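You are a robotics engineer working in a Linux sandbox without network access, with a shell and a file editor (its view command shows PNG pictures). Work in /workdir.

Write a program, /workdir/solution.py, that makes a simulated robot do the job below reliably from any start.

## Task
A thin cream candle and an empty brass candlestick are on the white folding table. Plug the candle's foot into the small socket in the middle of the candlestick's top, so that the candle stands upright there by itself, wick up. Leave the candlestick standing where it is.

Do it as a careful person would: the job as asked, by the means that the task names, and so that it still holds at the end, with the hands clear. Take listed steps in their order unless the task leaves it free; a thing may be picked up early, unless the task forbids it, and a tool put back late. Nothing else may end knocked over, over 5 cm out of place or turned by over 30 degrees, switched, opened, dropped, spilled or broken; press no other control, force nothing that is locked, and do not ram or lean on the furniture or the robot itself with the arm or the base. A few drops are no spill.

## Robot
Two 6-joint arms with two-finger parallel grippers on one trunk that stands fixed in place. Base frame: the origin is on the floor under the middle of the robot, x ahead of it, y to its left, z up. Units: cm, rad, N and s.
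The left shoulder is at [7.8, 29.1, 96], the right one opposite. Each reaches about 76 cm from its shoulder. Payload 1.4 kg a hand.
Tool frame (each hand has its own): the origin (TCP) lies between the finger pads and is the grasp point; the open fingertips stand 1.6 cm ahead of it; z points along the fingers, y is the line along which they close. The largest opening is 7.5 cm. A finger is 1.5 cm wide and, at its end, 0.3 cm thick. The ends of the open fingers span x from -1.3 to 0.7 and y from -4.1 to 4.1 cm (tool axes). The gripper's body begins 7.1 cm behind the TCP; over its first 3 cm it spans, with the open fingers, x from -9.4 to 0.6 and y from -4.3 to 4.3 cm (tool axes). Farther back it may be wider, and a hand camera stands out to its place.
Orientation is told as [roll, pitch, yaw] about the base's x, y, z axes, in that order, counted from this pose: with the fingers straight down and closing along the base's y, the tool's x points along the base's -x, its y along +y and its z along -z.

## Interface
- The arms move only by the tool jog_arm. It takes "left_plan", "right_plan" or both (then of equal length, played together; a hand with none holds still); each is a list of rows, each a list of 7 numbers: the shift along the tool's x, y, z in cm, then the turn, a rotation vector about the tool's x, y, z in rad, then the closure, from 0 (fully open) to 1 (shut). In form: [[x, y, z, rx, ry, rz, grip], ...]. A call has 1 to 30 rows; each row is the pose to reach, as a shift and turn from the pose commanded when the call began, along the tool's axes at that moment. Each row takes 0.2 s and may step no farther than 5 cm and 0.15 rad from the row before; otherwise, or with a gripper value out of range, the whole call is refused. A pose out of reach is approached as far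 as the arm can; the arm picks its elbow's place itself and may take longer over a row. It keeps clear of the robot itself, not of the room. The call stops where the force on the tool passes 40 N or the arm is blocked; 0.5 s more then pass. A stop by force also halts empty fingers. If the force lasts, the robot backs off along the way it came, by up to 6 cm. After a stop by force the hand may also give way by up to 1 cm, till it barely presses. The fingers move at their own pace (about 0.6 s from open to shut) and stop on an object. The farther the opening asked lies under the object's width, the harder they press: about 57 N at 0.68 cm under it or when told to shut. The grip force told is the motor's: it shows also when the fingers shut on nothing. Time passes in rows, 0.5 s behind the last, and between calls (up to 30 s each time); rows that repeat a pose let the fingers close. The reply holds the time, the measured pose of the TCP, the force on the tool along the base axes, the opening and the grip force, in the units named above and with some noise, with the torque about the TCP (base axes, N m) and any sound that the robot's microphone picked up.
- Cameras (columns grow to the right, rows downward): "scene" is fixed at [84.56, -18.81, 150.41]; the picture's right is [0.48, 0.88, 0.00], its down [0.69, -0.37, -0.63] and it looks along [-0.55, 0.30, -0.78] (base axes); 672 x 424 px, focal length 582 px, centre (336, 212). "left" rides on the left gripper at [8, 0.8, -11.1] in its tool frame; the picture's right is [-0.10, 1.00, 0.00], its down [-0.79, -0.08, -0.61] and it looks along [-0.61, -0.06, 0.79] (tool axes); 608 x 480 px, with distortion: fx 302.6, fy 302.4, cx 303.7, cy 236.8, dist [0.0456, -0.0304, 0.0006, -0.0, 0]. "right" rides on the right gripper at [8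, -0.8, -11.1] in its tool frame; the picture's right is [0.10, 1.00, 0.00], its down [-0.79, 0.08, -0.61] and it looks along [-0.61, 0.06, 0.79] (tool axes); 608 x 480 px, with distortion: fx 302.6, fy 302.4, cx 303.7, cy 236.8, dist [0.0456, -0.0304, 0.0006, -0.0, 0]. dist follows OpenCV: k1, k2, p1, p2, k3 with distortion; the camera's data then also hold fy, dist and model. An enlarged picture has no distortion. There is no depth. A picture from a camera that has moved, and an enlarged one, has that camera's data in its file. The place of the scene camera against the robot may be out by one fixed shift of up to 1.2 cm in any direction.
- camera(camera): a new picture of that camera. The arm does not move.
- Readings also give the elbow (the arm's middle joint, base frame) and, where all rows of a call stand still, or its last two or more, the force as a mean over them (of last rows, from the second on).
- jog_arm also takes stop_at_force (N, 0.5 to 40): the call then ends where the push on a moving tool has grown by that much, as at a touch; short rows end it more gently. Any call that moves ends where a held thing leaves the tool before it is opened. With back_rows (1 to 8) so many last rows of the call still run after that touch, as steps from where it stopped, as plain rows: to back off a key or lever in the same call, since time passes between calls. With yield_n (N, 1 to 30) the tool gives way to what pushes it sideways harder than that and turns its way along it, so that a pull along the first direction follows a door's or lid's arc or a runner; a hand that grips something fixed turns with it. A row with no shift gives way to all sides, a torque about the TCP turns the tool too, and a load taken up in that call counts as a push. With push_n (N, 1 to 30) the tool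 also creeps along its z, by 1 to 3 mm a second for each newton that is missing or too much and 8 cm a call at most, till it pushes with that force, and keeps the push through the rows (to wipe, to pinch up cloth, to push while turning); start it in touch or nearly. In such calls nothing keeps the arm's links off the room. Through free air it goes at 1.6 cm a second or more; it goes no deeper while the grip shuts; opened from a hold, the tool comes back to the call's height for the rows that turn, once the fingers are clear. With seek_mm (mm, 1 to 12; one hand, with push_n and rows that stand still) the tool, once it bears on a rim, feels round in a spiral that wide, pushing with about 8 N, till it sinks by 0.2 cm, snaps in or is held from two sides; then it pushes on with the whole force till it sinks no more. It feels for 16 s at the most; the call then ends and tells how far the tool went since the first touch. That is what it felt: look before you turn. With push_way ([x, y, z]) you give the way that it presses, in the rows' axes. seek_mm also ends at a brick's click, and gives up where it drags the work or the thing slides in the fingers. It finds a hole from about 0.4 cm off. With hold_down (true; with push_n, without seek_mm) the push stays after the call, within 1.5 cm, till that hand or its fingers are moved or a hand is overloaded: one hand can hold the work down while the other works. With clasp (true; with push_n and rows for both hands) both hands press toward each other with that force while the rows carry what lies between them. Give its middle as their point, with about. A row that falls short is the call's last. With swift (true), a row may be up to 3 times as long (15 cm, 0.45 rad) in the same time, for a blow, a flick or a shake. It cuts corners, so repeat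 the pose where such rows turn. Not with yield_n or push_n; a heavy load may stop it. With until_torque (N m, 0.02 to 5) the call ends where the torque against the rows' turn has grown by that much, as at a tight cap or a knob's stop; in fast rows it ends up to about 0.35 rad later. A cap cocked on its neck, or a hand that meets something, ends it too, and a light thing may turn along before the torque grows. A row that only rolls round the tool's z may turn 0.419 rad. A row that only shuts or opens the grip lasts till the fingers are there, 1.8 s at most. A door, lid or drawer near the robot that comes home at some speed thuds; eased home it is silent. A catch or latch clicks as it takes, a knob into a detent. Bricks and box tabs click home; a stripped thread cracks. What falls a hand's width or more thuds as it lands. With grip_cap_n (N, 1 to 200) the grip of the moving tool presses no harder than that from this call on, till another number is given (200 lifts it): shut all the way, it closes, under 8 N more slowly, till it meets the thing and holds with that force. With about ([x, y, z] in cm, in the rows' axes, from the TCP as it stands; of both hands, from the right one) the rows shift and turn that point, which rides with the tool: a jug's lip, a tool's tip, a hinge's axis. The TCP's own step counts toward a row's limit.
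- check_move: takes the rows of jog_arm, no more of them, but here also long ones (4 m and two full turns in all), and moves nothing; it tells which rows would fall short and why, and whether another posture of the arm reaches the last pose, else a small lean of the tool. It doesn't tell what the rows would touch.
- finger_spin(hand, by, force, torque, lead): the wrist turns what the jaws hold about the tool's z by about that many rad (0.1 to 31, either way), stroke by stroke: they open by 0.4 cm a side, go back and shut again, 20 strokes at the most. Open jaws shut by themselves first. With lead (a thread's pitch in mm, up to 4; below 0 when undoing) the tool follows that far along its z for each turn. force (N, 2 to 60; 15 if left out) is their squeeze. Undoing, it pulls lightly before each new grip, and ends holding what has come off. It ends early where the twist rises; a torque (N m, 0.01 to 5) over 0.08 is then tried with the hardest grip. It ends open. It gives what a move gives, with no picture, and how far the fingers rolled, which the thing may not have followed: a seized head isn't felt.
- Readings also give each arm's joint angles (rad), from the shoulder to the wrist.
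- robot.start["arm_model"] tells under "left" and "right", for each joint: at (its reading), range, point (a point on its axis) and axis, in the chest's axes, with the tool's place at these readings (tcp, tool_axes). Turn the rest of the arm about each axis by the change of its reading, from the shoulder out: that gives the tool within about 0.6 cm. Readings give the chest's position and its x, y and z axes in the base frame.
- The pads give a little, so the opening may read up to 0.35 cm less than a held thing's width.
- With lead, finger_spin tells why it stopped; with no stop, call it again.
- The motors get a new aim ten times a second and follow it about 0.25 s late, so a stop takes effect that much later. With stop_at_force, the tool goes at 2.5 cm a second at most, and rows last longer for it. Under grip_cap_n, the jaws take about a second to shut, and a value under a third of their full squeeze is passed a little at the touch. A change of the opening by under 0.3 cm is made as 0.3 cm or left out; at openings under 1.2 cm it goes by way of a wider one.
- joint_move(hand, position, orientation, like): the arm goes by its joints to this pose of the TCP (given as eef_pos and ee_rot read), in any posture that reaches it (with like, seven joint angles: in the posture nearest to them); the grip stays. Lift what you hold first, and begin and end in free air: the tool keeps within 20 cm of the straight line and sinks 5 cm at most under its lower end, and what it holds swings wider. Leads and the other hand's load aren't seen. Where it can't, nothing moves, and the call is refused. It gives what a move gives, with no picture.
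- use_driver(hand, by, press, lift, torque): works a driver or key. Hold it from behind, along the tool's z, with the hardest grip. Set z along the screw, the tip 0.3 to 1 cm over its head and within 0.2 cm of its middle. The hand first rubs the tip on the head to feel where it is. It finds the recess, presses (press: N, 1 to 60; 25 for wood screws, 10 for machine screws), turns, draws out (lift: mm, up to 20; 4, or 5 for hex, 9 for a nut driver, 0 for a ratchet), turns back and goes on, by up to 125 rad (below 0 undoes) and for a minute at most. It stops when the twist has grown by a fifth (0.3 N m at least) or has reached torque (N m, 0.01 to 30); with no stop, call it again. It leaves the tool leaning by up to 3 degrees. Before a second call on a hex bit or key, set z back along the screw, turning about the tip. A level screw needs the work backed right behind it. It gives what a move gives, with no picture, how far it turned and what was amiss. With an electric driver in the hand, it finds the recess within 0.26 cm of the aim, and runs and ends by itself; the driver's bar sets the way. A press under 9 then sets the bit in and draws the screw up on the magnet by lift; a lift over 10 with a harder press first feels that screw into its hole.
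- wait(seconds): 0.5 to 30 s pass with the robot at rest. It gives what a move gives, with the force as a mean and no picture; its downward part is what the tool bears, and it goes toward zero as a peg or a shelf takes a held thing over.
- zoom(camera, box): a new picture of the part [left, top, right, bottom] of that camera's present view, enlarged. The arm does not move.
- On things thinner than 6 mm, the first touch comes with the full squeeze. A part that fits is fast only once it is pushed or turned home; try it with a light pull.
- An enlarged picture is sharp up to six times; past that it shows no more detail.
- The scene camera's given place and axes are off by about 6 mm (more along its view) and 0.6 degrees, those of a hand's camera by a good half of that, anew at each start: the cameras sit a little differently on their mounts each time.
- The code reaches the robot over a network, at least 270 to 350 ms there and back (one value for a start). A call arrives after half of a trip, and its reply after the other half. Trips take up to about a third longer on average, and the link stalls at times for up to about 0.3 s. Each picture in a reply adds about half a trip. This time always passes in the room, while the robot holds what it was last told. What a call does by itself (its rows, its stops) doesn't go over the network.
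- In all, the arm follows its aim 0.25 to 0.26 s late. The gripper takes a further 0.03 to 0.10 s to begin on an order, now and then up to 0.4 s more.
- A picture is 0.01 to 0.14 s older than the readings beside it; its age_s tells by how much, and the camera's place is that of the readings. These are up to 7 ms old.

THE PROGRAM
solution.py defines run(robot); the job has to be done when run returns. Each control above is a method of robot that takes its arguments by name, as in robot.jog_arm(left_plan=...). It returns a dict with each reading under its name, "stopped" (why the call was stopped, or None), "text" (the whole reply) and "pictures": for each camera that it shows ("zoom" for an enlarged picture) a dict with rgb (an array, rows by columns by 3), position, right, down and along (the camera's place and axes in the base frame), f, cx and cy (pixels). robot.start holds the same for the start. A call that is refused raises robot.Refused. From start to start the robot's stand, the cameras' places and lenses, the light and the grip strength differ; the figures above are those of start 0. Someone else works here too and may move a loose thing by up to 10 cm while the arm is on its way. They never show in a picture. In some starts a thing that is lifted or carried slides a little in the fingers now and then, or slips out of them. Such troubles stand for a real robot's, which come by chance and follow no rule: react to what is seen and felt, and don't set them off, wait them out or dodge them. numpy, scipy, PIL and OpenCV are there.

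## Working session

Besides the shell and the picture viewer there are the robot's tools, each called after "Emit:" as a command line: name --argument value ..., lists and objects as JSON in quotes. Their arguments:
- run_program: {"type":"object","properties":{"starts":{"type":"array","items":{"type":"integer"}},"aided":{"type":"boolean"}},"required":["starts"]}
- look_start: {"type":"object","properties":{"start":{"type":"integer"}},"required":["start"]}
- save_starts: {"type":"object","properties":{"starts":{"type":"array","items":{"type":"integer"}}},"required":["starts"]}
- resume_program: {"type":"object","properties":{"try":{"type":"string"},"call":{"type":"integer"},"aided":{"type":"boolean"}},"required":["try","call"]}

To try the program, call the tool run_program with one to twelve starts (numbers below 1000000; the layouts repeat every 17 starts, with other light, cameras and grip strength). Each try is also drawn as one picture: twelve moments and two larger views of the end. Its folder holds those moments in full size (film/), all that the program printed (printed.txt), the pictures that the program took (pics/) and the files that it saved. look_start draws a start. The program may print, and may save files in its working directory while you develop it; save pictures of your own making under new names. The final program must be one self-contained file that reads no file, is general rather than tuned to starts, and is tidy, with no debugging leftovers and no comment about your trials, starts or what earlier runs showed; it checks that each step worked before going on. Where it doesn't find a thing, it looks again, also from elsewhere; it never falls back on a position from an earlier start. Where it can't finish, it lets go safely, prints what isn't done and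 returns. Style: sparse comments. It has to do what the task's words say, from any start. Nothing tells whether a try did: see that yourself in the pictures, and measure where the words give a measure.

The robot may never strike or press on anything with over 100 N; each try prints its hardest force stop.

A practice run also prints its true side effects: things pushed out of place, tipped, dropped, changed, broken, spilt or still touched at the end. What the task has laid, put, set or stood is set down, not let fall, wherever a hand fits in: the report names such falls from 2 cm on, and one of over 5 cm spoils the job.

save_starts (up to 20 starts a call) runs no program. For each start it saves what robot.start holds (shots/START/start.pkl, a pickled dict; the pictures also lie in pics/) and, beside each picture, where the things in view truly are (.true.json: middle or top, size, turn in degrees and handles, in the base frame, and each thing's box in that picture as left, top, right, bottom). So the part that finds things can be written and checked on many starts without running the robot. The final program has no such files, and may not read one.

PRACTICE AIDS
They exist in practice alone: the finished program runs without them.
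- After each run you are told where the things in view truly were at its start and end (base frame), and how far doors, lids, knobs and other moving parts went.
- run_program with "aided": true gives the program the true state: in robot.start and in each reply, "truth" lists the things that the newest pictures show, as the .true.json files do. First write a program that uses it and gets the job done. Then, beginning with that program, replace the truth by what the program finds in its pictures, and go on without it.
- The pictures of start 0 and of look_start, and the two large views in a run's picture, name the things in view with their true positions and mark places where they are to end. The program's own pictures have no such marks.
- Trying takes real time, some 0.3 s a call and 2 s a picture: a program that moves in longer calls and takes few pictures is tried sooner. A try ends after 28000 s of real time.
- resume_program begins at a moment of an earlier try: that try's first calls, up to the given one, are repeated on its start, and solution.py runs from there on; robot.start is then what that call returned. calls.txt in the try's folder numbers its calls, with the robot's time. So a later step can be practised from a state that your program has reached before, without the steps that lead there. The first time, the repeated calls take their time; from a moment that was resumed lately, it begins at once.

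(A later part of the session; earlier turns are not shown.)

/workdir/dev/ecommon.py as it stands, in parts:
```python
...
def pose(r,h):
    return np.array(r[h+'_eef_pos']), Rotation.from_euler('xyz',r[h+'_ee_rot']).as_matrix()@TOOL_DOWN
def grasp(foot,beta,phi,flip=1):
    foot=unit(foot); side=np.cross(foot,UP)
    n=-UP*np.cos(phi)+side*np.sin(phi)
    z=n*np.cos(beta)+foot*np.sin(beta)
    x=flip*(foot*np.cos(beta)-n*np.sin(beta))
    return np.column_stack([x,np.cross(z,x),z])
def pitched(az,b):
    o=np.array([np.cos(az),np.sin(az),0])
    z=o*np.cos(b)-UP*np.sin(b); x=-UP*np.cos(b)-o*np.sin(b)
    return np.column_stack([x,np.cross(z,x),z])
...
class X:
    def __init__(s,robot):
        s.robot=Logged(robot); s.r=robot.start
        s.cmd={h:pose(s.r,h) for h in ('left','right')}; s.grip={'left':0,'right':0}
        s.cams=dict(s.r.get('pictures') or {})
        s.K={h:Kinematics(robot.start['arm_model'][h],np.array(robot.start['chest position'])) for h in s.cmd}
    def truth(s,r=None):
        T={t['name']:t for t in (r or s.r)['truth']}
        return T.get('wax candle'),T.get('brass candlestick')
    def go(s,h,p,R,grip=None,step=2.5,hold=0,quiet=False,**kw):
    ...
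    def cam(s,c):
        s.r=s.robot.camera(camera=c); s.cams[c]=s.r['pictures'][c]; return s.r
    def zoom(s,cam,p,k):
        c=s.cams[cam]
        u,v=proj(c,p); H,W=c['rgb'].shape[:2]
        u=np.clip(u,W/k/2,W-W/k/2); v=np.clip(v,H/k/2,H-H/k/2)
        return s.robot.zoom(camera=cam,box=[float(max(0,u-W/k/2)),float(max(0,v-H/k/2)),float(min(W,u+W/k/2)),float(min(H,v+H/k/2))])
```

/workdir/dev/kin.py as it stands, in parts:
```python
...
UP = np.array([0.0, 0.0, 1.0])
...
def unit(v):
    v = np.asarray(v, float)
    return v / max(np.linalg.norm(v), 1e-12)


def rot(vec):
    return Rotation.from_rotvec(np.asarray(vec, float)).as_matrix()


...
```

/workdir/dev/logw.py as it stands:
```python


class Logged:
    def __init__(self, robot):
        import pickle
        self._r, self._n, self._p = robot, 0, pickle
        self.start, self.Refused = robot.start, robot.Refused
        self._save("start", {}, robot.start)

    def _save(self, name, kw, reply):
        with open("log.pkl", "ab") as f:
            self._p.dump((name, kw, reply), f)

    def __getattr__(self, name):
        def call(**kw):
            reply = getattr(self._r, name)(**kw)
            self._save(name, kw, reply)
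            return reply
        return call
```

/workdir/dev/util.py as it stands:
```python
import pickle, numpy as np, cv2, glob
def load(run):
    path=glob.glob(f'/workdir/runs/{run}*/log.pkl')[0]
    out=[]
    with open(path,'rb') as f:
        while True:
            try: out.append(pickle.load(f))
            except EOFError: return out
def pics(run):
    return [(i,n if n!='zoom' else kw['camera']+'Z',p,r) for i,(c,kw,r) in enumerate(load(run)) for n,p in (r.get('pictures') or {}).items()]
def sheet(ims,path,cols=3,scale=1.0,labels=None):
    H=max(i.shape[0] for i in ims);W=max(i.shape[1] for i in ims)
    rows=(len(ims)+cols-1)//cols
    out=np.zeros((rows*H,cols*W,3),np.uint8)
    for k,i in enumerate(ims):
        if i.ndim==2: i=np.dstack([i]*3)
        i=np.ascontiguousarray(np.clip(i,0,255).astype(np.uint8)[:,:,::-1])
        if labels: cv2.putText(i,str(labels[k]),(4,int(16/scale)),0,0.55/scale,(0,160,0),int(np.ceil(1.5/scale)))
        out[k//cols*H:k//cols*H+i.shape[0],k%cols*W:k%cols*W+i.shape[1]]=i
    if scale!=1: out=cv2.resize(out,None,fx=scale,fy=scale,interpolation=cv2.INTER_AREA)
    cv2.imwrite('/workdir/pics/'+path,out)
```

View /workdir/pics/a.png

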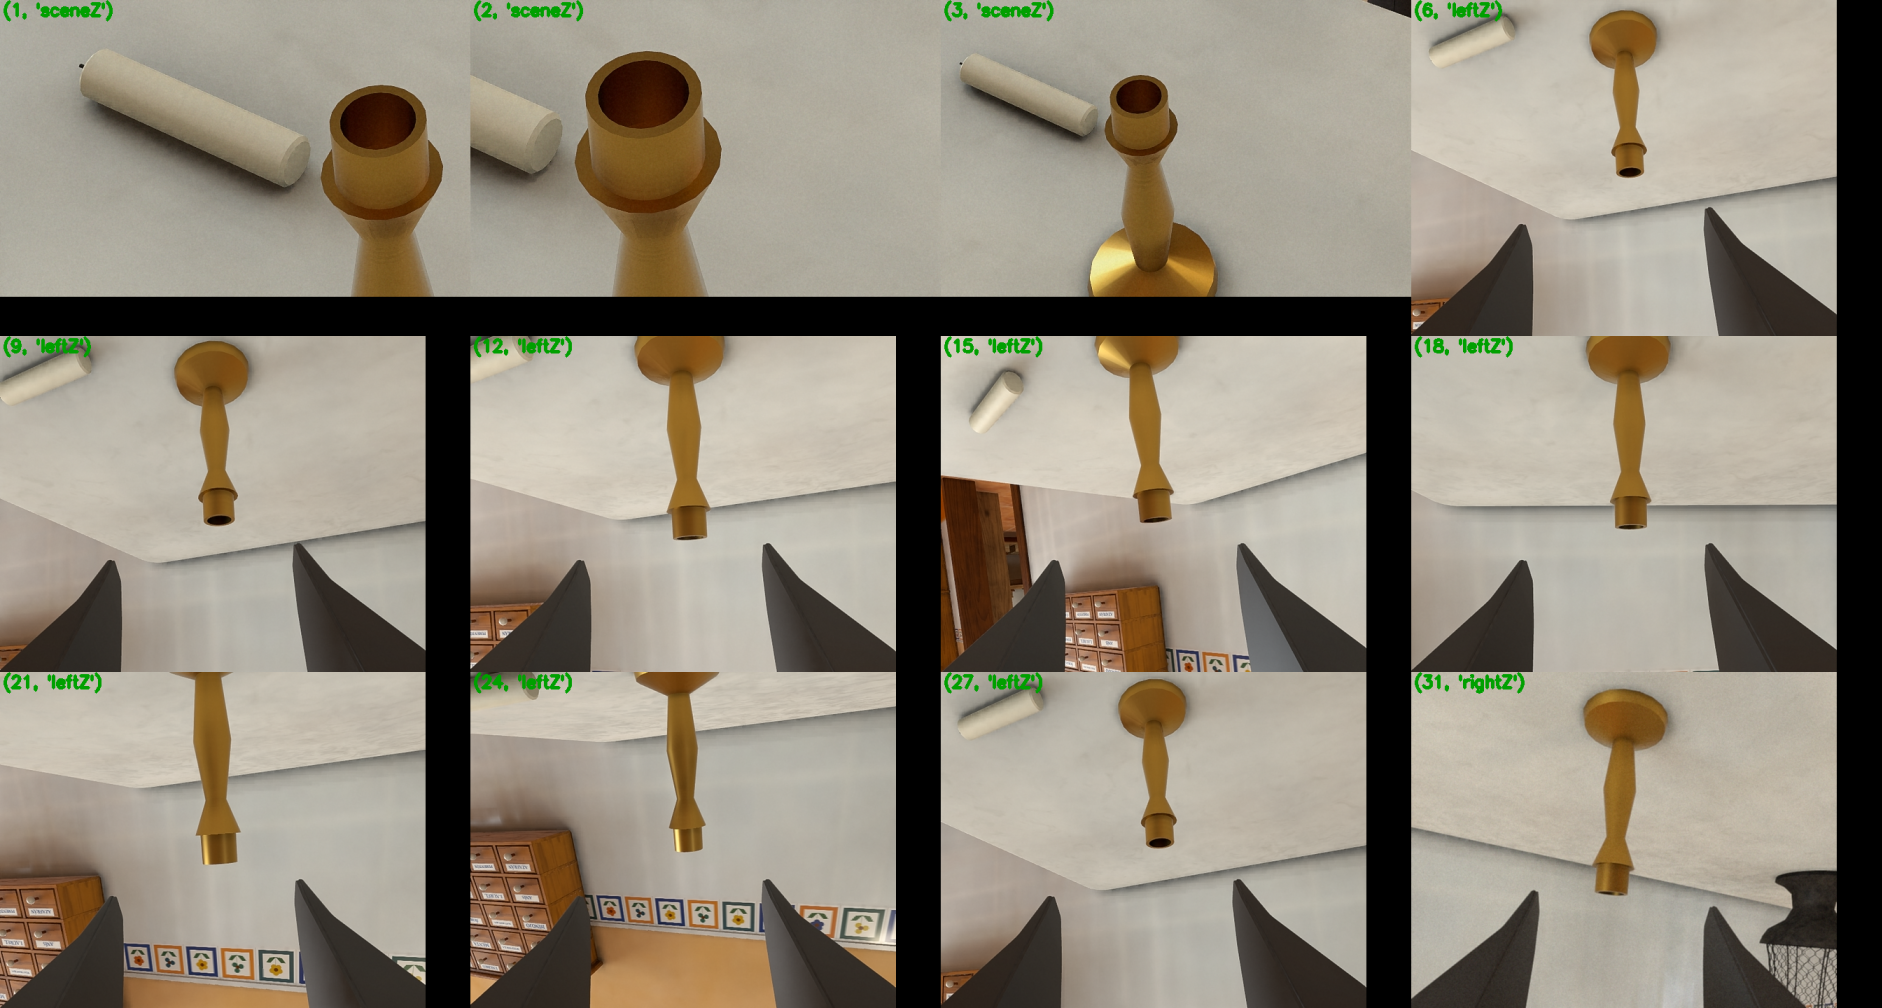

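```bash
cd /workdir/dev && cat > vis0.py <<'EOF'
import numpy as np, cv2
from kin import *

class View:
    def __init__(self, pic):
        self.pos = np.array(pic["position"], float)
        self.axes = Rotation.from_matrix(np.array([pic["right"], pic["down"], pic["along"]], float).T).as_matrix()
        self.f = np.array([pic["f"], pic.get("fy", pic["f"])])
        self.centre = np.array([pic["cx"], pic["cy"]]) - 0.5
        self.dist = np.array(pic.get("dist", np.zeros(5)), float)
        self.rgb = np.asarray(pic["rgb"])
        self.size = np.array(self.rgb.shape[1::-1])
        self.log = np.log(cv2.GaussianBlur(self.rgb.astype(np.float32), (0, 0), 0.8) + 8)

    def project(self, points):
        local = (np.asarray(points) - self.pos) @ self.axes
        xy = local[..., :2] / np.maximum(local[..., 2:], 1e-3)
        r2 = np.minimum((xy ** 2).sum(-1, keepdims=True), 2.0)
        return xy * (1 + self.dist[0] * r2 + self.dist[1] * r2 ** 2) * self.f + self.centre

    def inside(self, uv, margin=2):
        return ((uv >= margin) & (uv <= self.size - 1 - margin)).all(-1)

def sample(image, uv):
    uv = np.asarray(uv, np.float32)
    flat = uv.reshape(-1, uv.shape[-2], 2)
    out = cv2.remap(image, flat[..., 0], flat[..., 1], cv2.INTER_LINEAR, borderMode=cv2.BORDER_REPLICATE)
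    return out.reshape(uv.shape[:-1] + image.shape[2:])

def outline(profile, origin, axis, eye, gap=0.15):
    """returns (seg index, fraction, theta) params, points, outward normals"""
    rel = eye - origin
    height = rel @ axis
    e1 = unit(rel - height * axis); e2 = np.cross(axis, e1); rho = rel @ e1
    r, h = profile.T
    dr, dh = np.diff(r), np.diff(h)
    par = []
    for i in range(len(dr)):
        if abs(dh[i]) > 1e-6:
            c = (r[i] - dr[i] * (h[i] - height) / dh[i]) / rho
            n = int(np.hypot(dr[i], dh[i]) / gap)
            if abs(c) < 1 and n:
                for sgn in (1, -1):
                    par += [(i, (k + 0.5) / n, sgn * np.arccos(c), 0) for k in range(n)]
        if i and dr[i - 1] * dh[i] - dh[i - 1] * dr[i] > 0:
            th = np.linspace(-np.pi, np.pi, int(2 * np.pi * r[i] / gap), endpoint=False)
            f = [dh[j] * (rho * np.cos(th) - r[i]) - dr[j] * (height - h[i]) for j in (i - 1, i)]
            par += [(i, 0, t, 1) for t in th[f[0] * f[1] < 0]]
    par = np.array(par)
    i = par[:, 0].astype(int)
    rad = np.cos(par[:, 2:3]) * e1 + np.sin(par[:, 2:3]) * e2
    P = origin + rad * (r[i] + par[:, 1] * dr[i])[:, None] + axis * (h[i] + par[:, 1] * dh[i])[:, None]
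    tang = np.where(par[:, 3:] > 0, np.cross(axis, rad), rad * dr[i, None] + axis * dh[i, None])
    ray = P - eye; ray /= np.linalg.norm(ray, axis=1)[:, None]
    N = np.cross(tang, ray); N /= np.linalg.norm(N, axis=1)[:, None] + 1e-9
    surf = rad * dh[i, None] - axis * dr[i, None]
    prev = rad * dh[i-1, None] - axis * dr[i-1, None]
    nrm = lambda v: v/np.linalg.norm(v,axis=1)[:,None]
    surf = nrm(surf) + par[:, 3:] * nrm(prev)
    N *= np.sign((N * surf).sum(1))[:, None]
    Q = (P + 0.08 * N - origin)[:, None] + ray[:, None] * np.linspace(-12, 12, 161)[:, None]
    qh = Q @ axis
    qr = np.sqrt(np.maximum((Q ** 2).sum(-1) - qh ** 2, 0))
    free = ~(qr < np.interp(qh, h + np.arange(len(h)) * 1e-6, r, left=-1, right=-1)).any(1)
    return i[free], par[free, 1], rad[free], P[free], N[free]
EOF
cat > cal1.py <<'EOF'
from util import *
from vis0 import *
from scipy.optimize import least_squares
np.set_printoptions(precision=2,suppress=True,linewidth=200)
prof=np.array([(0,0),(3.6,0),(3.6,.7),(.8,1.9),(1.3,5.8),(.75,10.2),(1.85,12.4),(1.45,12.4),(1.45,14.7),(0,14.7)],float)
def brass(v):
    L=v.log; return np.clip((L[...,0]+L[...,1])/2-L[...,2],0,0.75).astype(np.float32)
def edges(v,P,N,w,ch):
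    uv=v.project(P); n=v.project(P+0.01*N)-uv; n/=np.linalg.norm(n,axis=1)[:,None]
    s=np.arange(-w,w+.01,0.5)
    pr=sample(ch,uv[:,None]+n[:,None]*s[:,None])
    g=pr[:,:-2]-pr[:,2:]
    k=np.clip(g.argmax(1),1,g.shape[1]-2); a,b,c=[g[np.arange(len(g)),k+j] for j in(-1,0,1)]
    off=s[k+1]+0.5*np.clip(0.5*(a-c)/np.minimum(a-2*b+c,-1e-6),-1,1)
    ok=v.inside(uv+n*off[:,None],4)&v.inside(uv,4)&(b>0.3*np.median(b))
    return uv+n*off[:,None],n,ok
def lin(v):
    I=cv2.GaussianBlur(v.rgb.astype(np.float32),(0,0),.8); return (I[...,0]-I[...,2])/255
def coarse(v,o):
    _,_,_,P,N=outline(prof,o,UP,v.pos,0.4)
    ch=cv2.GaussianBlur(brass(v),(0,0),2)
    ui,uo=v.project(P-0.3*N),v.project(P+0.3*N); c=ui.mean(0)
    best=(-1,)
    g=np.arange(-90,91,3); sh=np.stack(np.meshgrid(g,g),-1).reshape(-1,1,2)
    for a in np.radians(np.arange(-9,10,3)):
        M=np.array([[np.cos(a),-np.sin(a)],[np.sin(a),np.cos(a)]])
        A=(ui-c)@M.T+c+sh;B=(uo-c)@M.T+c+sh
        sc=((sample(ch,A)-sample(ch,B))*v.inside(A)).mean(1)
        if sc.max()>best[0]: best=(sc.max(),a,sh[sc.argmax(),0])
    dep=(P.mean(0)-v.pos)@v.axes[:,2]
    Rr=rot(v.axes[:,2]*best[1]); m=P.mean(0)
    return m+Rr@(o-m)+v.axes[:,:2]@best[2]*dep/v.f[0],Rr@UP
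data=[]
for run in ('004_start0','004_start14','004_start7'):
    S=np.array([t for t in load(run)[0][2]['truth'] if 'brass' in t['name']][0]['centre']);S[2]=76
    for i,n,p,r in pics(run):
        if 'Z' in n and i>2:
            v=View(p); v.ch=lin(v); data.append([run,i,n,v,S,*coarse(v,S),r])
def fit(d,w):
    v=d[3];o,a=d[5],d[6]
    i,fr,rad,P,N=outline(prof,o,a,v.pos)
    e,n,ok=edges(v,P,N,w,v.ch)
    i,fr,rad,P,e,n=[x[ok] for x in(i,fr,rad,P,e,n)]
    b1=unit(np.cross(a,[1,0,0]));b2=np.cross(a,b1)
    res=lambda x,pr=prof:((v.project(o+x[:3]+(rad*(pr[i,0]*(1-fr)+pr[i+1,0]*fr)[:,None]+a*(pr[i,1]*(1-fr)+pr[i+1,1]*fr)[:,None])@rot(b1*x[3]+b2*x[4]).T)-e)*n).sum(1)
    s=least_squares(res,np.zeros(5),loss='soft_l1',f_scale=0.7)
    x=s.x; d[5]=o+x[:3]; d[6]=rot(b1*x[3]+b2*x[4])@a
    return res,x,s
free=[(2,1),(3,0),(3,1),(4,0),(4,1),(5,0),(5,1),(6,0),(6,1),(7,0),(1,0)]
def mk(y):
    p=prof.copy()
    for k,f in enumerate(free): p[f]+=y[k]
    p[7,1]=p[6,1];p[8,0]=p[7,0];p[2,0]=p[1,0]; return p
for w in (14,10,8,6,5,4,4,3,3,3):
    A=[];B=[]
    for d in data:
        res,x,s=fit(d,w)
        r0=res(x); Wt=1/np.sqrt(1+(r0/.7)**2)**.5
        Jp=np.array([(res(x+1e-4*np.eye(5)[k])-r0)/1e-4 for k in range(5)]).T*Wt[:,None]
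        Jy=np.array([(res(x,mk(1e-4*np.eye(len(free))[k]))-r0)/1e-4 for k in range(len(free))]).T*Wt[:,None]
        Q,_=np.linalg.qr(Jp); A.append(Jy-Q@(Q.T@Jy)); B.append(r0*Wt-Q@(Q.T@(r0*Wt)))
    A=np.vstack(A);B=np.concatenate(B)
    y=np.linalg.solve(A.T@A+100*np.eye(len(free)),-A.T@B); prof=mk(y)
print(prof.T.round(3),np.median(np.abs(B)))
for d in data:
    run,i,n,v,S,o,a,r=d
    h=n[:-1]
    top=o+a*14.7-(S+[0,0,14.7])
    print(run[4:],i,n,'top err',top,'axis',np.degrees(a[:2]),'q',np.array(r.get(h+'_joint angles',[0])))
pickle.dump([(d[0],d[1],d[2],d[4],d[5],d[6]) for d in data],open('cal1.pkl','wb'))
EOF
time python3 cal1.py
```

```text
[[ 0.    3.41  3.41  0.84  1.32  0.74  1.73  1.34  1.34  0.  ]
 [ 0.    0.    0.81  2.06  5.99 10.03 12.53 12.53 14.7  14.7 ]] 0.2480443678037484
start0 3 sceneZ top err [-0.44 -0.37  1.91] axis [0.04 0.03] q [0]
start0 6 leftZ top err [0.27 0.34 0.26] axis [ 0.33 -1.27] q [0]
start0 9 leftZ top err [0.33 0.25 0.11] axis [ 0.46 -1.37] q [0]
start0 12 leftZ top err [0.15 0.32 0.32] axis [ 0.01 -1.15] q [0]
start0 15 leftZ top err [0.18 0.27 0.18] axis [-0.22 -1.01] q [0]
start0 18 leftZ top err [ 0.34  0.18 -0.18] axis [-0.3 -1.2] q [0]
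start0 21 leftZ top err [-0.1   0.08  0.41] axis [-0.   -0.85] q [0]
start0 24 leftZ top err [-0.03  0.34  0.04] axis [-0.35 -0.78] q [0]
start0 27 leftZ top err [ 0.31  0.31 -0.04] axis [ 1.85 -1.59] q [0]
start0 30 leftZ top err [0.23 0.25 0.2 ] axis [ 0.33 -1.31] q [0]
start0 34 rightZ top err [ 0.1  -0.56 -1.18] axis [1.18 2.81] q [0]
start0 37 rightZ top err [ 0.14 -0.57 -1.04] axis [1.03 2.66] q [0]
start0 40 rightZ top err [ 0.43 -0.35 -1.18] axis [0.56 2.86] q [0]
start0 43 rightZ top err [ 0.36 -0.53 -0.98] axis [1.27 3.69] q [0]
start0 46 rightZ top err [ 0.17 -0.04 -1.1 ] axis [0.18 1.83] q [0]
start0 49 rightZ top err [ 0.42 -0.17 -1.39] axis [0.3 3.1] q [0]
start0 52 rightZ top err [ 0.69  0.23 -1.73] axis [1.82 4.26] q [0]
start0 55 rightZ top err [-0.06 -0.4  -1.22] axis [1.14 2.87] q [0]
start14 3 sceneZ top err [ 0.68 -1.19  1.51] axis [0.28 0.7 ] q [0]
start14 6 leftZ top err [-0.91  0.68 -2.28] axis [ 3.41 -2.44] q [0]
start14 9 leftZ top err [-0.8   0.58 -2.01] axis [ 3.23 -2.37] q [0]
start14 12 leftZ top err [-0.46  0.37 -2.36] axis [ 2.46 -2.03] q [0]
start14 15 leftZ top err [-0.54  0.28 -2.46] axis [ 2.96 -1.17] q [0]
start14 18 leftZ top err [-0.69  0.14 -1.73] axis [ 2.06 -3.09] q [0]
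start14 21 leftZ top err [ 0.09  0.17 -2.83] axis [ 2.56 -1.85] q [0]
start14 24 leftZ top err [ 0.5   0.04 -3.56] axis [ 2.54 -1.75] q [0]
start14 27 leftZ top err [-0.93  0.68 -2.29] axis [ 3.39 -2.44] q [0]
start14 31 rightZ top err [ 0.81 -0.09  0.04] axis [ 0.77 -0.02] q [0]
start14 34 rightZ top err [ 0.61 -0.2   0.43] axis [ 0.42 -0.21] q [0]
start14 37 rightZ top err [ 0.73  0.18 -0.24] axis [1.02 0.45] q [0]
start14 40 rightZ top err [0.79 0.22 0.18] axis [1.66 0.05] q [0]
start14 43 rightZ top err [ 0.96 -0.    0.02] axis [2.6  0.22] q [0]
start7 3 sceneZ top err [ 0.74 -1.4   1.77] axis [ 0.15 -0.45] q [0]
start7 6 leftZ top err [-0.1  -0.71  1.5 ] axis [-1.68  1.15] q [0]
start7 9 leftZ top err [-0.22 -0.56  1.43] axis [-1.93  1.19] q [0]
start7 12 leftZ top err [-0.48 -0.35  1.45] axis [-2.35  0.97] q [0]
start7 15 leftZ top err [-0.46  0.01  1.35] axis [-2.8   0.39] q [0]
start7 18 leftZ top err [-0.53 -1.13  0.96] axis [-1.51  1.6 ] q [0]
start7 21 leftZ top err [-0.89 -0.27  1.41] axis [-2.28  0.53] q [0]
start7 24 leftZ top err [-1.03 -0.42  1.71] axis [-0.46 -0.42] q [0]
start7 27 leftZ top err [-0.18 -0.89  1.53] axis [-1.72  1.04] q [0]
start7 31 rightZ top err [-0.61 -0.23 -0.96] axis [1.42 1.72] q [0]
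start7 34 rightZ top err [-0.31 -0.43 -0.94] axis [0.07 2.  ] q [0]
start7 37 rightZ top err [-0.51  0.02 -1.27] axis [1.46 2.8 ] q [0]
start7 40 rightZ top err [-0.51 -0.41 -0.45] axis [-0.58  0.71] q [0]
start7 43 rightZ top err [-0.09 -0.05 -1.07] axis [-0.26  2.68] q [0]
start7 46 rightZ top err [ 0.12  0.58 -1.48] axis [1.13 4.39] q [0]
start7 49 rightZ top err [-0.78 -0.01 -0.94] axis [1.36 1.72] q [0]
real	0m20.316s
user	0m20.435s
sys	0m1.395s
```

```bash
cd /workdir/dev; python3 -c "
from util import *
from vis0 import *
P=pics('002'); Q=pics('004_start14')
ims=[]
for p in (P[3],P[6],Q[3],Q[-1]):
    v=View(p[2]); L=v.log
    y=(L[...,0]+L[...,1])/2-L[...,2]; rg=L[...,0]-L[...,1]
    ims+=[v.rgb,(y-np.median(y))*800+100,(rg-np.median(rg))*800+100]
sheet(ims,'a.png',cols=6,scale=0.5)"
```

```text
(no output)
```

View /workdir/pics/a.png

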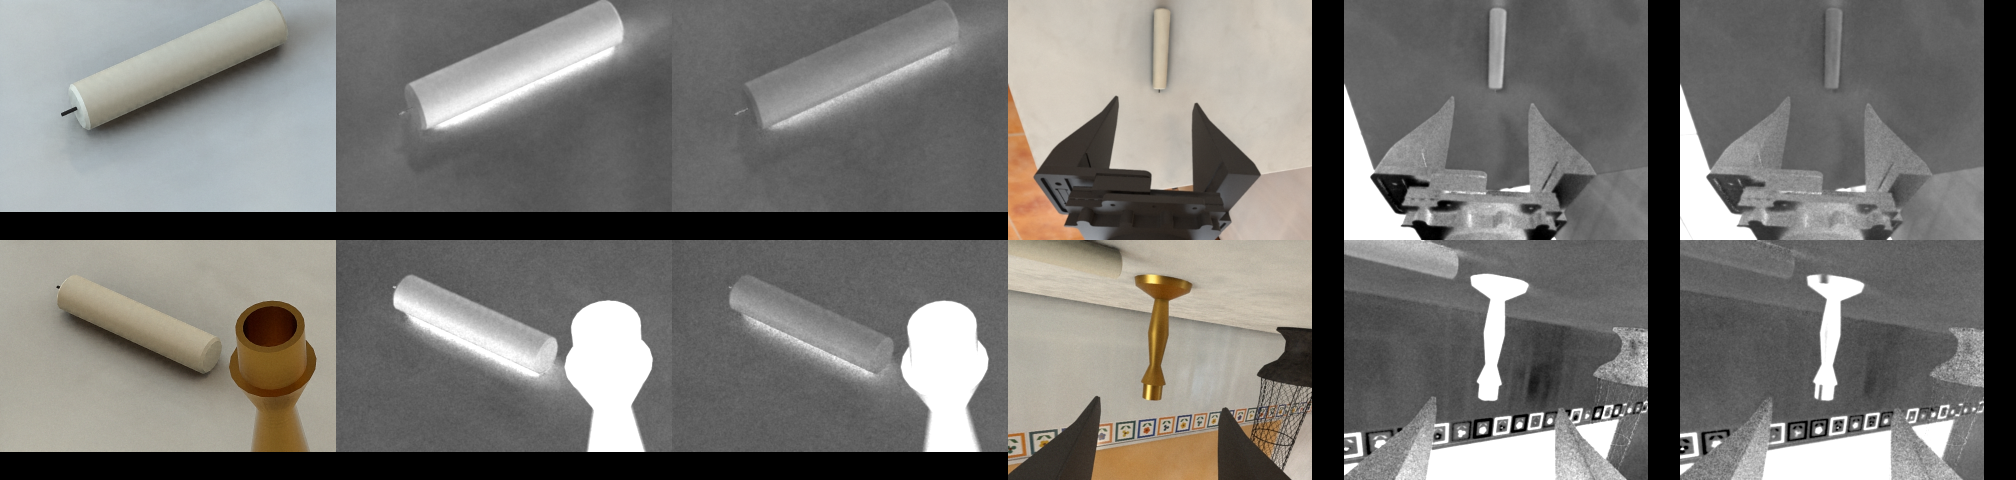

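```bash
cd /workdir/dev && cat > cal2.py <<'EOF'
from util import *
from vis0 import *
from scipy.optimize import least_squares
np.set_printoptions(precision=3,suppress=True,linewidth=200)
def edges(v,P,N,w):
    uv=v.project(P); n=v.project(P+0.01*N)-uv; n/=np.linalg.norm(n,axis=1)[:,None]
    s=np.arange(-w,w+.01,0.5); t=n[:,::-1]*[1,-1]
    pr=np.mean([sample(v.ch,uv[:,None]+n[:,None]*s[:,None]+t[:,None]*k) for k in (-2,-1,0,1,2)],0)
    g=np.linalg.norm(pr[:,:-2]-pr[:,2:],axis=2)
    k=np.clip(g.argmax(1),1,g.shape[1]-2); a,b,c=[g[np.arange(len(g)),k+j] for j in(-1,0,1)]
    off=s[k+1]+0.5*np.clip(0.5*(a-c)/np.minimum(a-2*b+c,-1e-6),-1,1)
    ok=v.inside(uv+n*off[:,None],4)&v.inside(uv,4)
    return uv+n*off[:,None],n,ok
def prep(p):
    v=View(p); I=cv2.GaussianBlur(v.rgb.astype(np.float32),(0,0),.8)
    v.ch=np.dstack([I.mean(2),2.5*(I[...,1]-I[...,2]),1.5*(I[...,0]-I[...,1])]).astype(np.float32); return v
def joint(v,prof,o,a,free,ties,ws,extra=None):
    for w in ws:
        i,fr,rad,P,N=outline(prof,o,a,v.pos,0.06)
        e,n,ok=edges(v,P,N,w)
        i,fr,rad,P,e,n=[x[ok] for x in(i,fr,rad,P,e,n)]
        b1=unit(np.cross(a,[1,0,0]));b2=np.cross(a,b1)
        def mk(y):
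            p=prof.copy()
            for k,f in enumerate(free): p[f]+=y[k]
            ties(p); return p
        def res(x):
            pr=mk(x[5:])
            return np.r_[((v.project(o+x[:3]+(rad*(pr[i,0]*(1-fr)+pr[i+1,0]*fr)[:,None]+a*(pr[i,1]*(1-fr)+pr[i+1,1]*fr)[:,None])@rot(b1*x[3]+b2*x[4]).T)-e)*n).sum(1),x[5:]*(300 if w>7 else 5),x[3:5]*50]
        s=least_squares(res,np.zeros(5+len(free)),loss='soft_l1',f_scale=0.5)
        x=s.x; o=o+x[:3]; a=rot(b1*x[3]+b2*x[4])@a; prof=mk(x[5:])
    return prof,o,a,np.median(np.abs(s.fun))
if __name__=='__main__':
  cprof=np.array([(0,0),(.85,0),(1,.15),(1,8.65),(.85,8.8),(0,8.8)],float)
  def cties(p): p[4,1]=p[5,1]
  sprof=np.array([(0,0),(3.45,0),(3.45,.81),(.84,2.06),(1.33,6),(.76,10.03),(1.75,12.53),(1.37,12.53),(1.37,14.7),(0,14.7)],float)
  def sties(p): p[7,1]=p[6,1];p[8,0]=p[7,0];p[2,0]=p[1,0]
  cal={(a,b):(S,o,ax) for a,b,n,S,o,ax in pickle.load(open('cal1.pkl','rb'))}
  ims=[]
  for run in ('004_start0','004_start14','004_start7'):
    P=pics(run); S,o,ax=cal[(run,3)]
    C=np.array([t for t in load(run)[0][2]['truth'] if 'wax' in t['name']][0]['centre'])
    v=prep(P[5][2])
    pr,o,ax,m=joint(v,sprof,o,ax,[(1,0),(2,1),(3,0),(3,1),(4,0),(4,1),(5,0),(5,1),(6,0),(6,1),(7,0)],sties,(5,4,3,3))
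    print(run,pr.T,o-S,ax,m)
    v=prep(P[4][2]); th=np.linspace(0,2*np.pi,100); rad=np.c_[np.cos(th),np.sin(th),0*th]
    for name,r0 in (('inner',1.06),):
        c=o+ax*14.7; r=r0
        for w in (8,4,3):
            e,n,ok=edges(v,c+rad*r,rad,w)
            s=least_squares(lambda x:((v.project(c+[x[0],x[1],0]+rad*x[2])-e)*n).sum(1)[ok],[0,0,r],loss='soft_l1'); c=c+[*s.x[:2],0]; r=s.x[2]
        print(name,r,c-(o+ax*14.7),np.median(np.abs(s.fun)))
    v=prep(P[3][2])
    pr,oc,ac,m=joint(v,cprof,C+(o-S)+[0,4.75,0],np.array([0,-1.,0]),[(1,0),(2,1),(3,1),(4,0),(5,1)],cties,(20,12,8,5,4,3,3))
    print(pr.T,oc-C-(o-S),ac,m)
    im=v.rgb.copy()
    for u in v.project(outline(pr,oc,ac,v.pos)[3]): cv2.circle(im,tuple(int(round(x)) for x in u),1,(255,0,0),-1)
    ims.append(im)
  sheet(ims,'a.png')
EOF
python3 cal2.py
```

```text
004_start0 [[ 0.     3.415  3.415  0.84   1.115  0.845  1.726  1.342  1.342  0.   ]
 [ 0.     0.     0.518  2.06   6.693 10.348 12.541 12.541 14.7   14.7  ]] [-0.23  -0.632  2.752] [ 0.009 -0.01   1.   ] 0.3249489319831389
inner 1.0573564747459672 [-0.005  0.001  0.   ] 0.08450378340723538
[[0.    0.846 1.    1.    0.983 0.   ]
 [0.    0.    0.164 8.793 9.398 9.398]] [-0.462  5.425 -1.603] [ 0.009 -1.     0.008] 0.05172323873687283
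004_start14 [[ 0.     3.143  3.143  0.665  1.289  0.731  1.673  1.301  1.301  0.   ]
 [ 0.     0.     1.952  2.083  6.603 10.301 12.665 12.665 14.7   14.7  ]] [ 2.204 -0.17   3.376] [-0.009  0.002  1.   ] 0.19001480884097172
inner 1.0268870710894478 [0.016 0.009 0.   ] 0.22277929793458712
[[0.    0.849 1.    1.    0.868 0.   ]
 [0.    0.    0.159 9.463 9.601 9.601]] [-2.639  2.73  -3.247] [ 0.007 -1.     0.017] 0.06545398920728511
004_start7 [[ 0.     3.456  3.456  0.744  1.341  0.763  1.717  1.341  1.341  0.   ]
 [ 0.     0.     0.368  2.128  5.898 10.019 12.548 12.548 14.7   14.7  ]] [ 1.002 -1.623  2.595] [ 0.02  -0.027  0.999] 0.24428829200478414
inner 1.0557925592804651 [-0.021  0.024  0.   ] 0.17378101048095873
[[0.    0.801 1.    1.    1.008 0.   ]
 [0.    0.    0.22  8.792 9.291 9.291]] [-0.802  5.765 -1.772] [-0.039 -0.996 -0.077] 0.11683763060920072
```

View /workdir/pics/a.png

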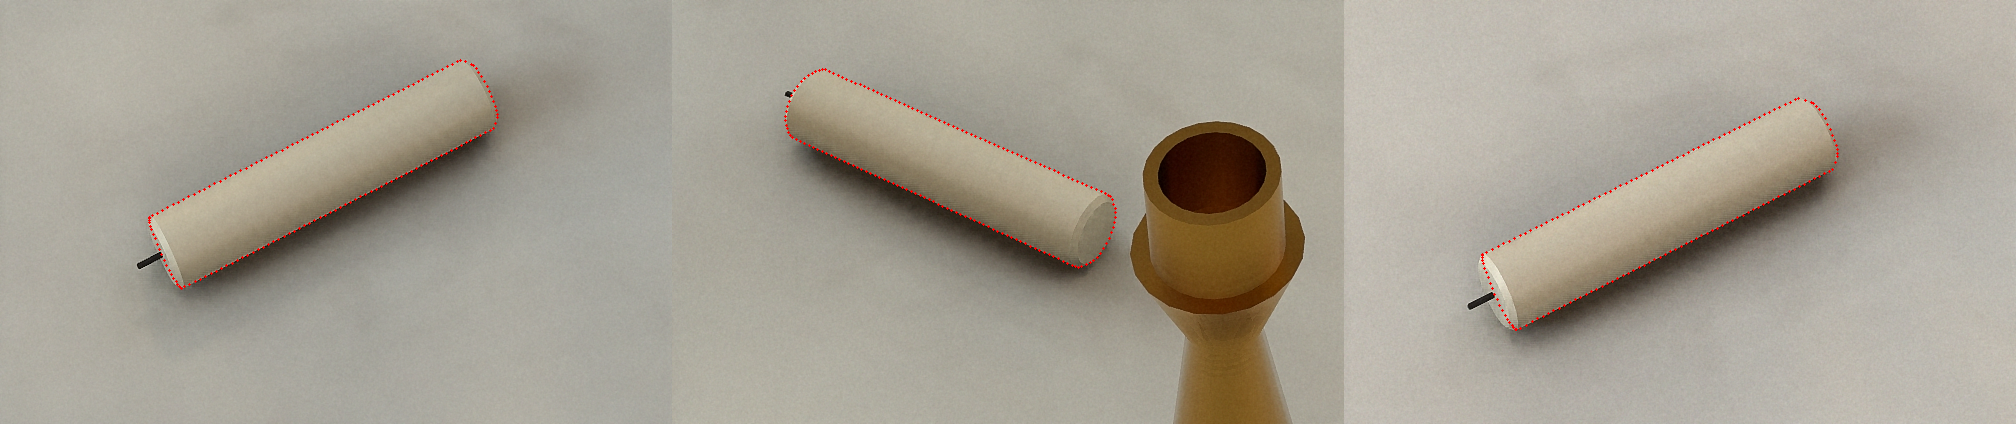

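```bash
cd /workdir/dev && cat > e3.py <<'EOF'
from scipy.optimize import least_squares
CP=np.array([(0,0),(.84,0),(.99,.15),(.99,9.35),(.84,9.5),(0,9.5)],float)
def edges(v,P,N,w):
    uv=v.project(P); n=v.project(P+0.01*N)-uv; n/=np.linalg.norm(n,axis=1)[:,None]
    s=np.arange(-w,w+.01,0.5); t=n[:,::-1]*[1,-1]
    pr=np.mean([sample(v.ch,uv[:,None]+n[:,None]*s[:,None]+t[:,None]*k) for k in (-2,-1,0,1,2)],0)
    g=np.linalg.norm(pr[:,:-2]-pr[:,2:],axis=2)
    k=np.clip(g.argmax(1),1,g.shape[1]-2); a,b,c=[g[np.arange(len(g)),k+j] for j in(-1,0,1)]
    off=s[k+1]+0.5*np.clip(0.5*(a-c)/np.minimum(a-2*b+c,-1e-6),-1,1)
    ok=v.inside(uv+n*off[:,None],4)&v.inside(uv,4)
    return uv+n*off[:,None],n,ok
def candle(p,o,a):
    v=View(p); I=cv2.GaussianBlur(v.rgb.astype(np.float32),(0,0),.8)
    v.ch=np.dstack([I.mean(2),2.5*(I[...,1]-I[...,2]),1.5*(I[...,0]-I[...,1])]).astype(np.float32)
    L=v.log; y=L[...,1]-L[...,2]-0.5*(L[...,0]-L[...,1]); y=np.clip(y-np.median(y),0,.08)*(I.mean(2)>110)*(L[...,0]-L[...,2]<.6)
    ch=cv2.GaussianBlur(y.astype(np.float32),(0,0),1.5)
    _,_,_,P,N=outline(CP,o,a,v.pos,0.4)
    ui,uo=v.project(P-0.3*N),v.project(P+0.3*N); c=ui.mean(0)
    best=(-1,)
    g=np.arange(-80,81,3); sh=np.stack(np.meshgrid(g,g),-1).reshape(-1,1,2)
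    for t in np.radians(np.arange(-8,9,2)):
      for k in (.9,1,1.1):
        M=k*np.array([[np.cos(t),-np.sin(t)],[np.sin(t),np.cos(t)]])
        A=(ui-c)@M.T+c+sh;B=(uo-c)@M.T+c+sh
        sc=((sample(ch,A)-sample(ch,B))*v.inside(A)).mean(1)
        if sc.max()>best[0]: best=(sc.max(),t,sh[sc.argmax(),0],k)
    m=P.mean(0); dep=(m-v.pos)@v.axes[:,2]
    Rr=rot(v.axes[:,2]*best[1]); m2=m+v.axes[:,:2]@best[2]*dep/v.f[0]; m2=v.pos+(m2-v.pos)/best[3]
    o,a=m2+Rr@(o-m),Rr@a
    for w in (7,5,4,3,3):
        i,fr,rad,P,N=outline(CP,o,a,v.pos,0.1)
        e,n,ok=edges(v,P,N,w); P,e,n=P[ok],e[ok],n[ok]
        b1=unit(np.cross(a,[1,0,0]));b2=np.cross(a,b1)
        s=least_squares(lambda x:((v.project(o+x[:3]+(P-o)@rot(b1*x[3]+b2*x[4]).T)-e)*n).sum(1),np.zeros(5),loss='soft_l1',f_scale=.5)
        o=o+s.x[:3]; a=rot(b1*s.x[3]+b2*s.x[4])@a
    print('candle',o.round(2),a.round(3),np.median(np.abs(s.fun)).round(2))
    return o,a
def run(robot):
    x=X(robot); h='right'
    C,S=[np.array(t['centre']) for t in x.truth()]
    top=S+[0,0,7.4]
    beta,phi=10*D,10*D
    o,a=C+[0,4.75,0],np.array([0,-1.,0])
    p,R=pose(x.r,h)
    R=grasp(-a,beta,phi)
    x.go(h,p+[6,0,-5],R0:=x.cmd[h][1]@rot([0,-.15,0]))
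    for back in (8,4,2.5):
        R=grasp(-a,beta,phi)
        x.go(h,o+a*4.6-R[:,2]*(back+.85),R,grip=0.35)
        o,a=candle(x.cam(h)['pictures'][h],o,a)
    R=grasp(-a,beta,phi); g=o+a*4.6-R[:,2]*.85
    x.go(h,g,R,step=1)
    pm,_=pose(x.r,h)
    x.go(h,x.cmd[h][0]+g-pm,R,step=1)
    candle(x.cam(h)['pictures'][h],o,a); x.cam('scene'); x.zoom('scene',C,5)
    x.go(h,x.cmd[h][0],R,grip=1,hold=3)
    o,a=candle(x.cam(h)['pictures'][h],o,a);x.zoom('scene',C,5)
    pm,Rm=pose(x.r,h); ot,at=Rm.T@(o-pm),Rm.T@a; print('in hand',ot,at)
    x.go(h,g+[0,0,6],R)
    print(x.cam(h)['truth'])
    az=np.arctan2(S[1]+30,S[0]-6); R=pitched(az,beta); out=np.array([np.cos(az),np.sin(az),0])
    x.go(h,g+[-3,0,16],R)
    x.go(h,top-out*10+[0,0,1.5]-R@ot,R)
    print(x.cam(h)['truth'])
    # observer
    azl=np.arctan2(S[1]-30,S[0]-6); Rl=pitched(azl,35*D)
    x.go('left',top-pitched(azl,14*D)[:,2]*33-Rl@[8,0,-11.1],Rl)
    x.cam('left'); x.zoom('left',top-[0,0,2],2)
    x.go(h,top+[0,0,3.5]-R@ot,R)
    for c in ('right','left','scene'): print(x.cam(c)['truth'])
    p=x.cmd[h][0]; side=np.cross(UP,out)
    for name,d in (('side',side),('out',out),('up',UP)):
        log=[]
        for k in (1,2,3,4,5,6,5,4,3,2,1,0,-1,-2,-3,-2,-1,0):
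            x.go(h,p+d*k*.15,R,quiet=True); pm,Rm=pose(x.r,h)
            log.append([(pm-p)@side,(pm-p)@out,(pm-p)@UP])
        print(name); print((np.array(log).T*10).round(1))
EOF
(cat kin.py logw.py ecommon.py; grep -v '^from kin' vis0.py; echo; echo "np.set_printoptions(suppress=True,linewidth=200)"; cat e3.py) > ../solution.py
```

```text
(no output)
```

Emit:
run_program --starts '[0]' --aided true

```text
start 0: the program crashed; ended at 20 s after 15 calls; force stops 0; side effects: folding table is still touched; candle is still touched; picture: runs/005_start0/film.png
truly, at the start (base frame, cm): wax candle middle [55.0, -5.8, 77.0], turned 0.0 degrees; brass candlestick middle [62.0, 8.0, 83.3], turned 0.0 degrees
truly, at the end (base frame, cm): wax candle middle [54.8, -5.7, 77.0], turned 0.0 degrees; brass candlestick middle [62.0, 8.0, 83.3], turned 0.0 degrees
right t 1.6 err [-0.21  0.17  0.32] [ 0.46 -0.05 -0.03] [2.6, 2.6, 2.4] 7.49 0.0 None
right t 5.4 err [-0.08 -0.06  0.33] [-0.27 -0.34  0.3 ] [3.6, 1.4, 0.6] 4.9 0.1 None
candle [54.04 -1.27 76.14] [ 0.05  -0.998  0.034] 0.11
right t 7.8 err [ 0.15 -0.17  0.54] [ 0.17 -0.07 -0.51] [-5.8, -2.6, 1.1] 4.9 0.0 None
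candle [54.04 -1.04 76.18] [ 0.052 -0.998  0.041] 0.09
right t 10.0 err [-0.21 -0.3   0.16] [ 0.01  0.71 -0.34] [-6.0, -2.6, -0.4] 4.9 0.0 None
candle [54.06 -0.92 76.37] [ 0.057 -0.998  0.016] 0.07
right t 12.5 err [ 0.06 -0.14  0.55] [-0.22  0.03 -0.01] [-6.2, -3.8, 1.3] 4.9 0.1 None
right t 13.8 err [ 0.32 -0.13  1.04] [ 0.06 -0.57  0.01] [-2.4, -2.0, 3.3] 4.9 0.0 None
candle [54.08  0.65 76.96] [ 0.093 -0.988 -0.126] 0.57
right t 18.1 err [ 0.26 -0.14  0.74] [ 0.15 -0.33  0.04] [0.6, -0.4, 3.6] 1.87 57.2 None
candle [53.37  1.87 78.42] [ 0.154 -0.873 -0.463] 1.67
Traceback (most recent call last):
  File "solution.py", line 271, in run
    pm,Rm=pose(x.r,h); ot,at=Rm.T@(o-pm),Rm.T@a; print('in hand',ot,at)
          ~~~~^^^^^^^
  File "solution.py", line 106, in pose
    return np.array(r[h+'_eef_pos']), Rotation.from_euler('xyz',r[h+'_ee_rot']).as_matrix()@TOOL_DOWN
                    ~^^^^^^^^^^^^^^
KeyError: 'right_eef_pos'
```

```bash
cd /workdir/dev; python3 -c "
from util import *
P=pics('005')[3:]
sheet([p[2]['rgb'] for p in P],'a.png',cols=4,scale=0.7,labels=[p[:2] for p in P]); print(list(P[0][3]))"
```

```text
['stopped', 'text', 'taken', 'truth', 'pictures']
```

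View /workdir/pics/a.png

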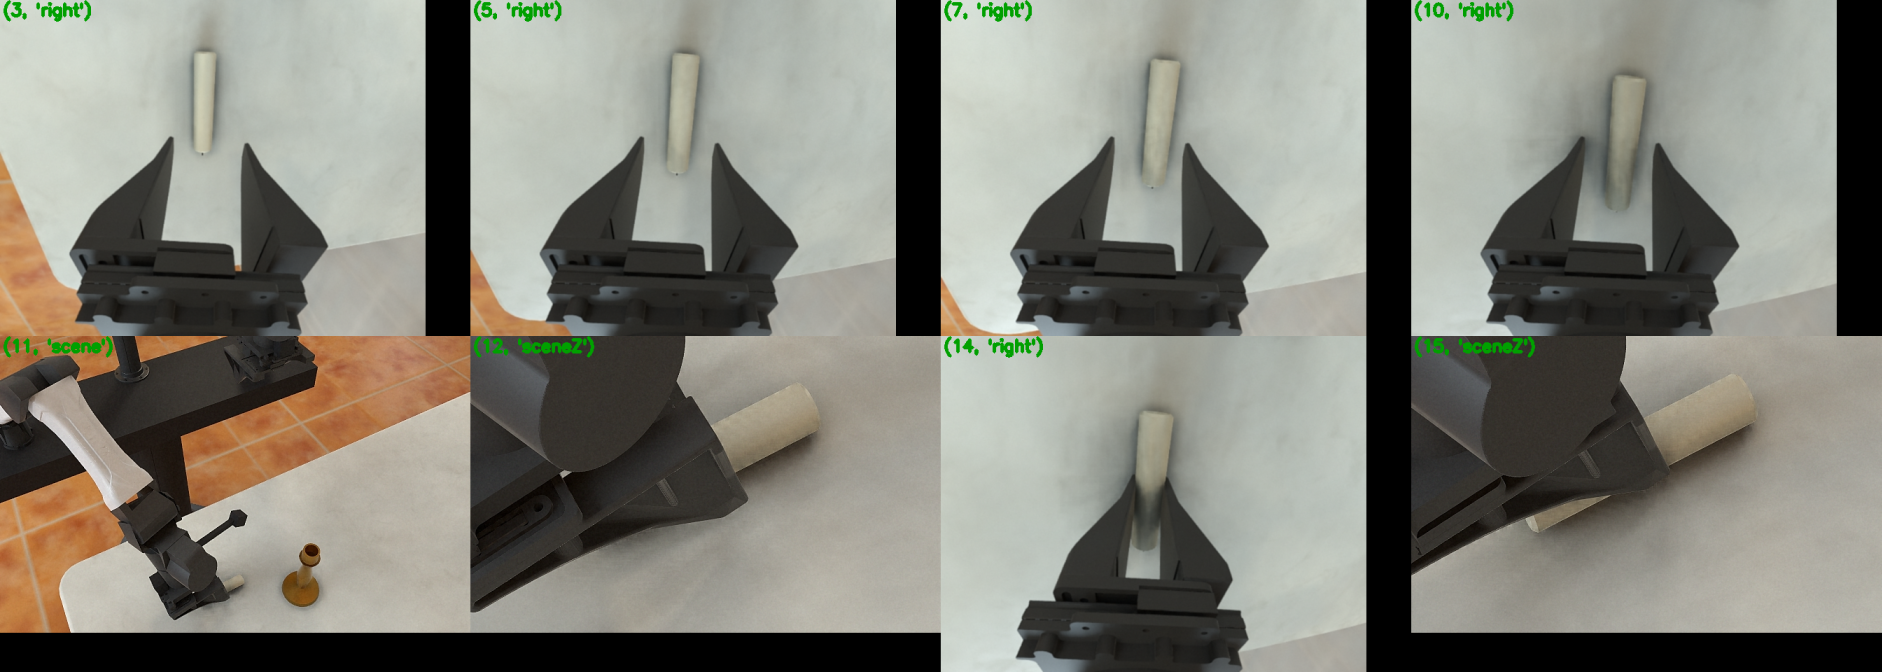

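```bash
cd /workdir/dev && python3 - <<'EOF'
s=open('ecommon.py').read()
s=s.replace("s.r=s.robot.camera(camera=c); s.cams[c]=s.r['pictures'][c]; return s.r","r=s.robot.camera(camera=c); s.cams[c]=r['pictures'][c]; return r")
open('ecommon.py','w').write(s)
s=open('e3.py').read()
s=s.replace("    candle(x.cam(h)['pictures'][h],o,a); x.cam('scene'); x.zoom('scene',C,5)\n","")
s=s.replace("    o,a=candle(x.cam(h)['pictures'][h],o,a);x.zoom('scene',C,5)\n","")
s=s.replace("print('in hand',ot,at)","print('in hand',ot,at); ot[1]=0")
s=s.replace("for c in ('right','left','scene'): print(x.cam(c)['truth'])","for c in ('right','left','scene'): print(x.cam(c)['truth'])\n    x.zoom('scene',top+[0,0,3],4); x.zoom('left',top+[0,0,3],3); x.zoom('right',top+[0,0,4],1.7)")
open('e3.py','w').write(s)
EOF
(cat kin.py logw.py ecommon.py; grep -v '^from kin' vis0.py; echo; echo "np.set_printoptions(suppress=True,linewidth=200)"; cat e3.py) > ../solution.py
```

```text
(no output)
```

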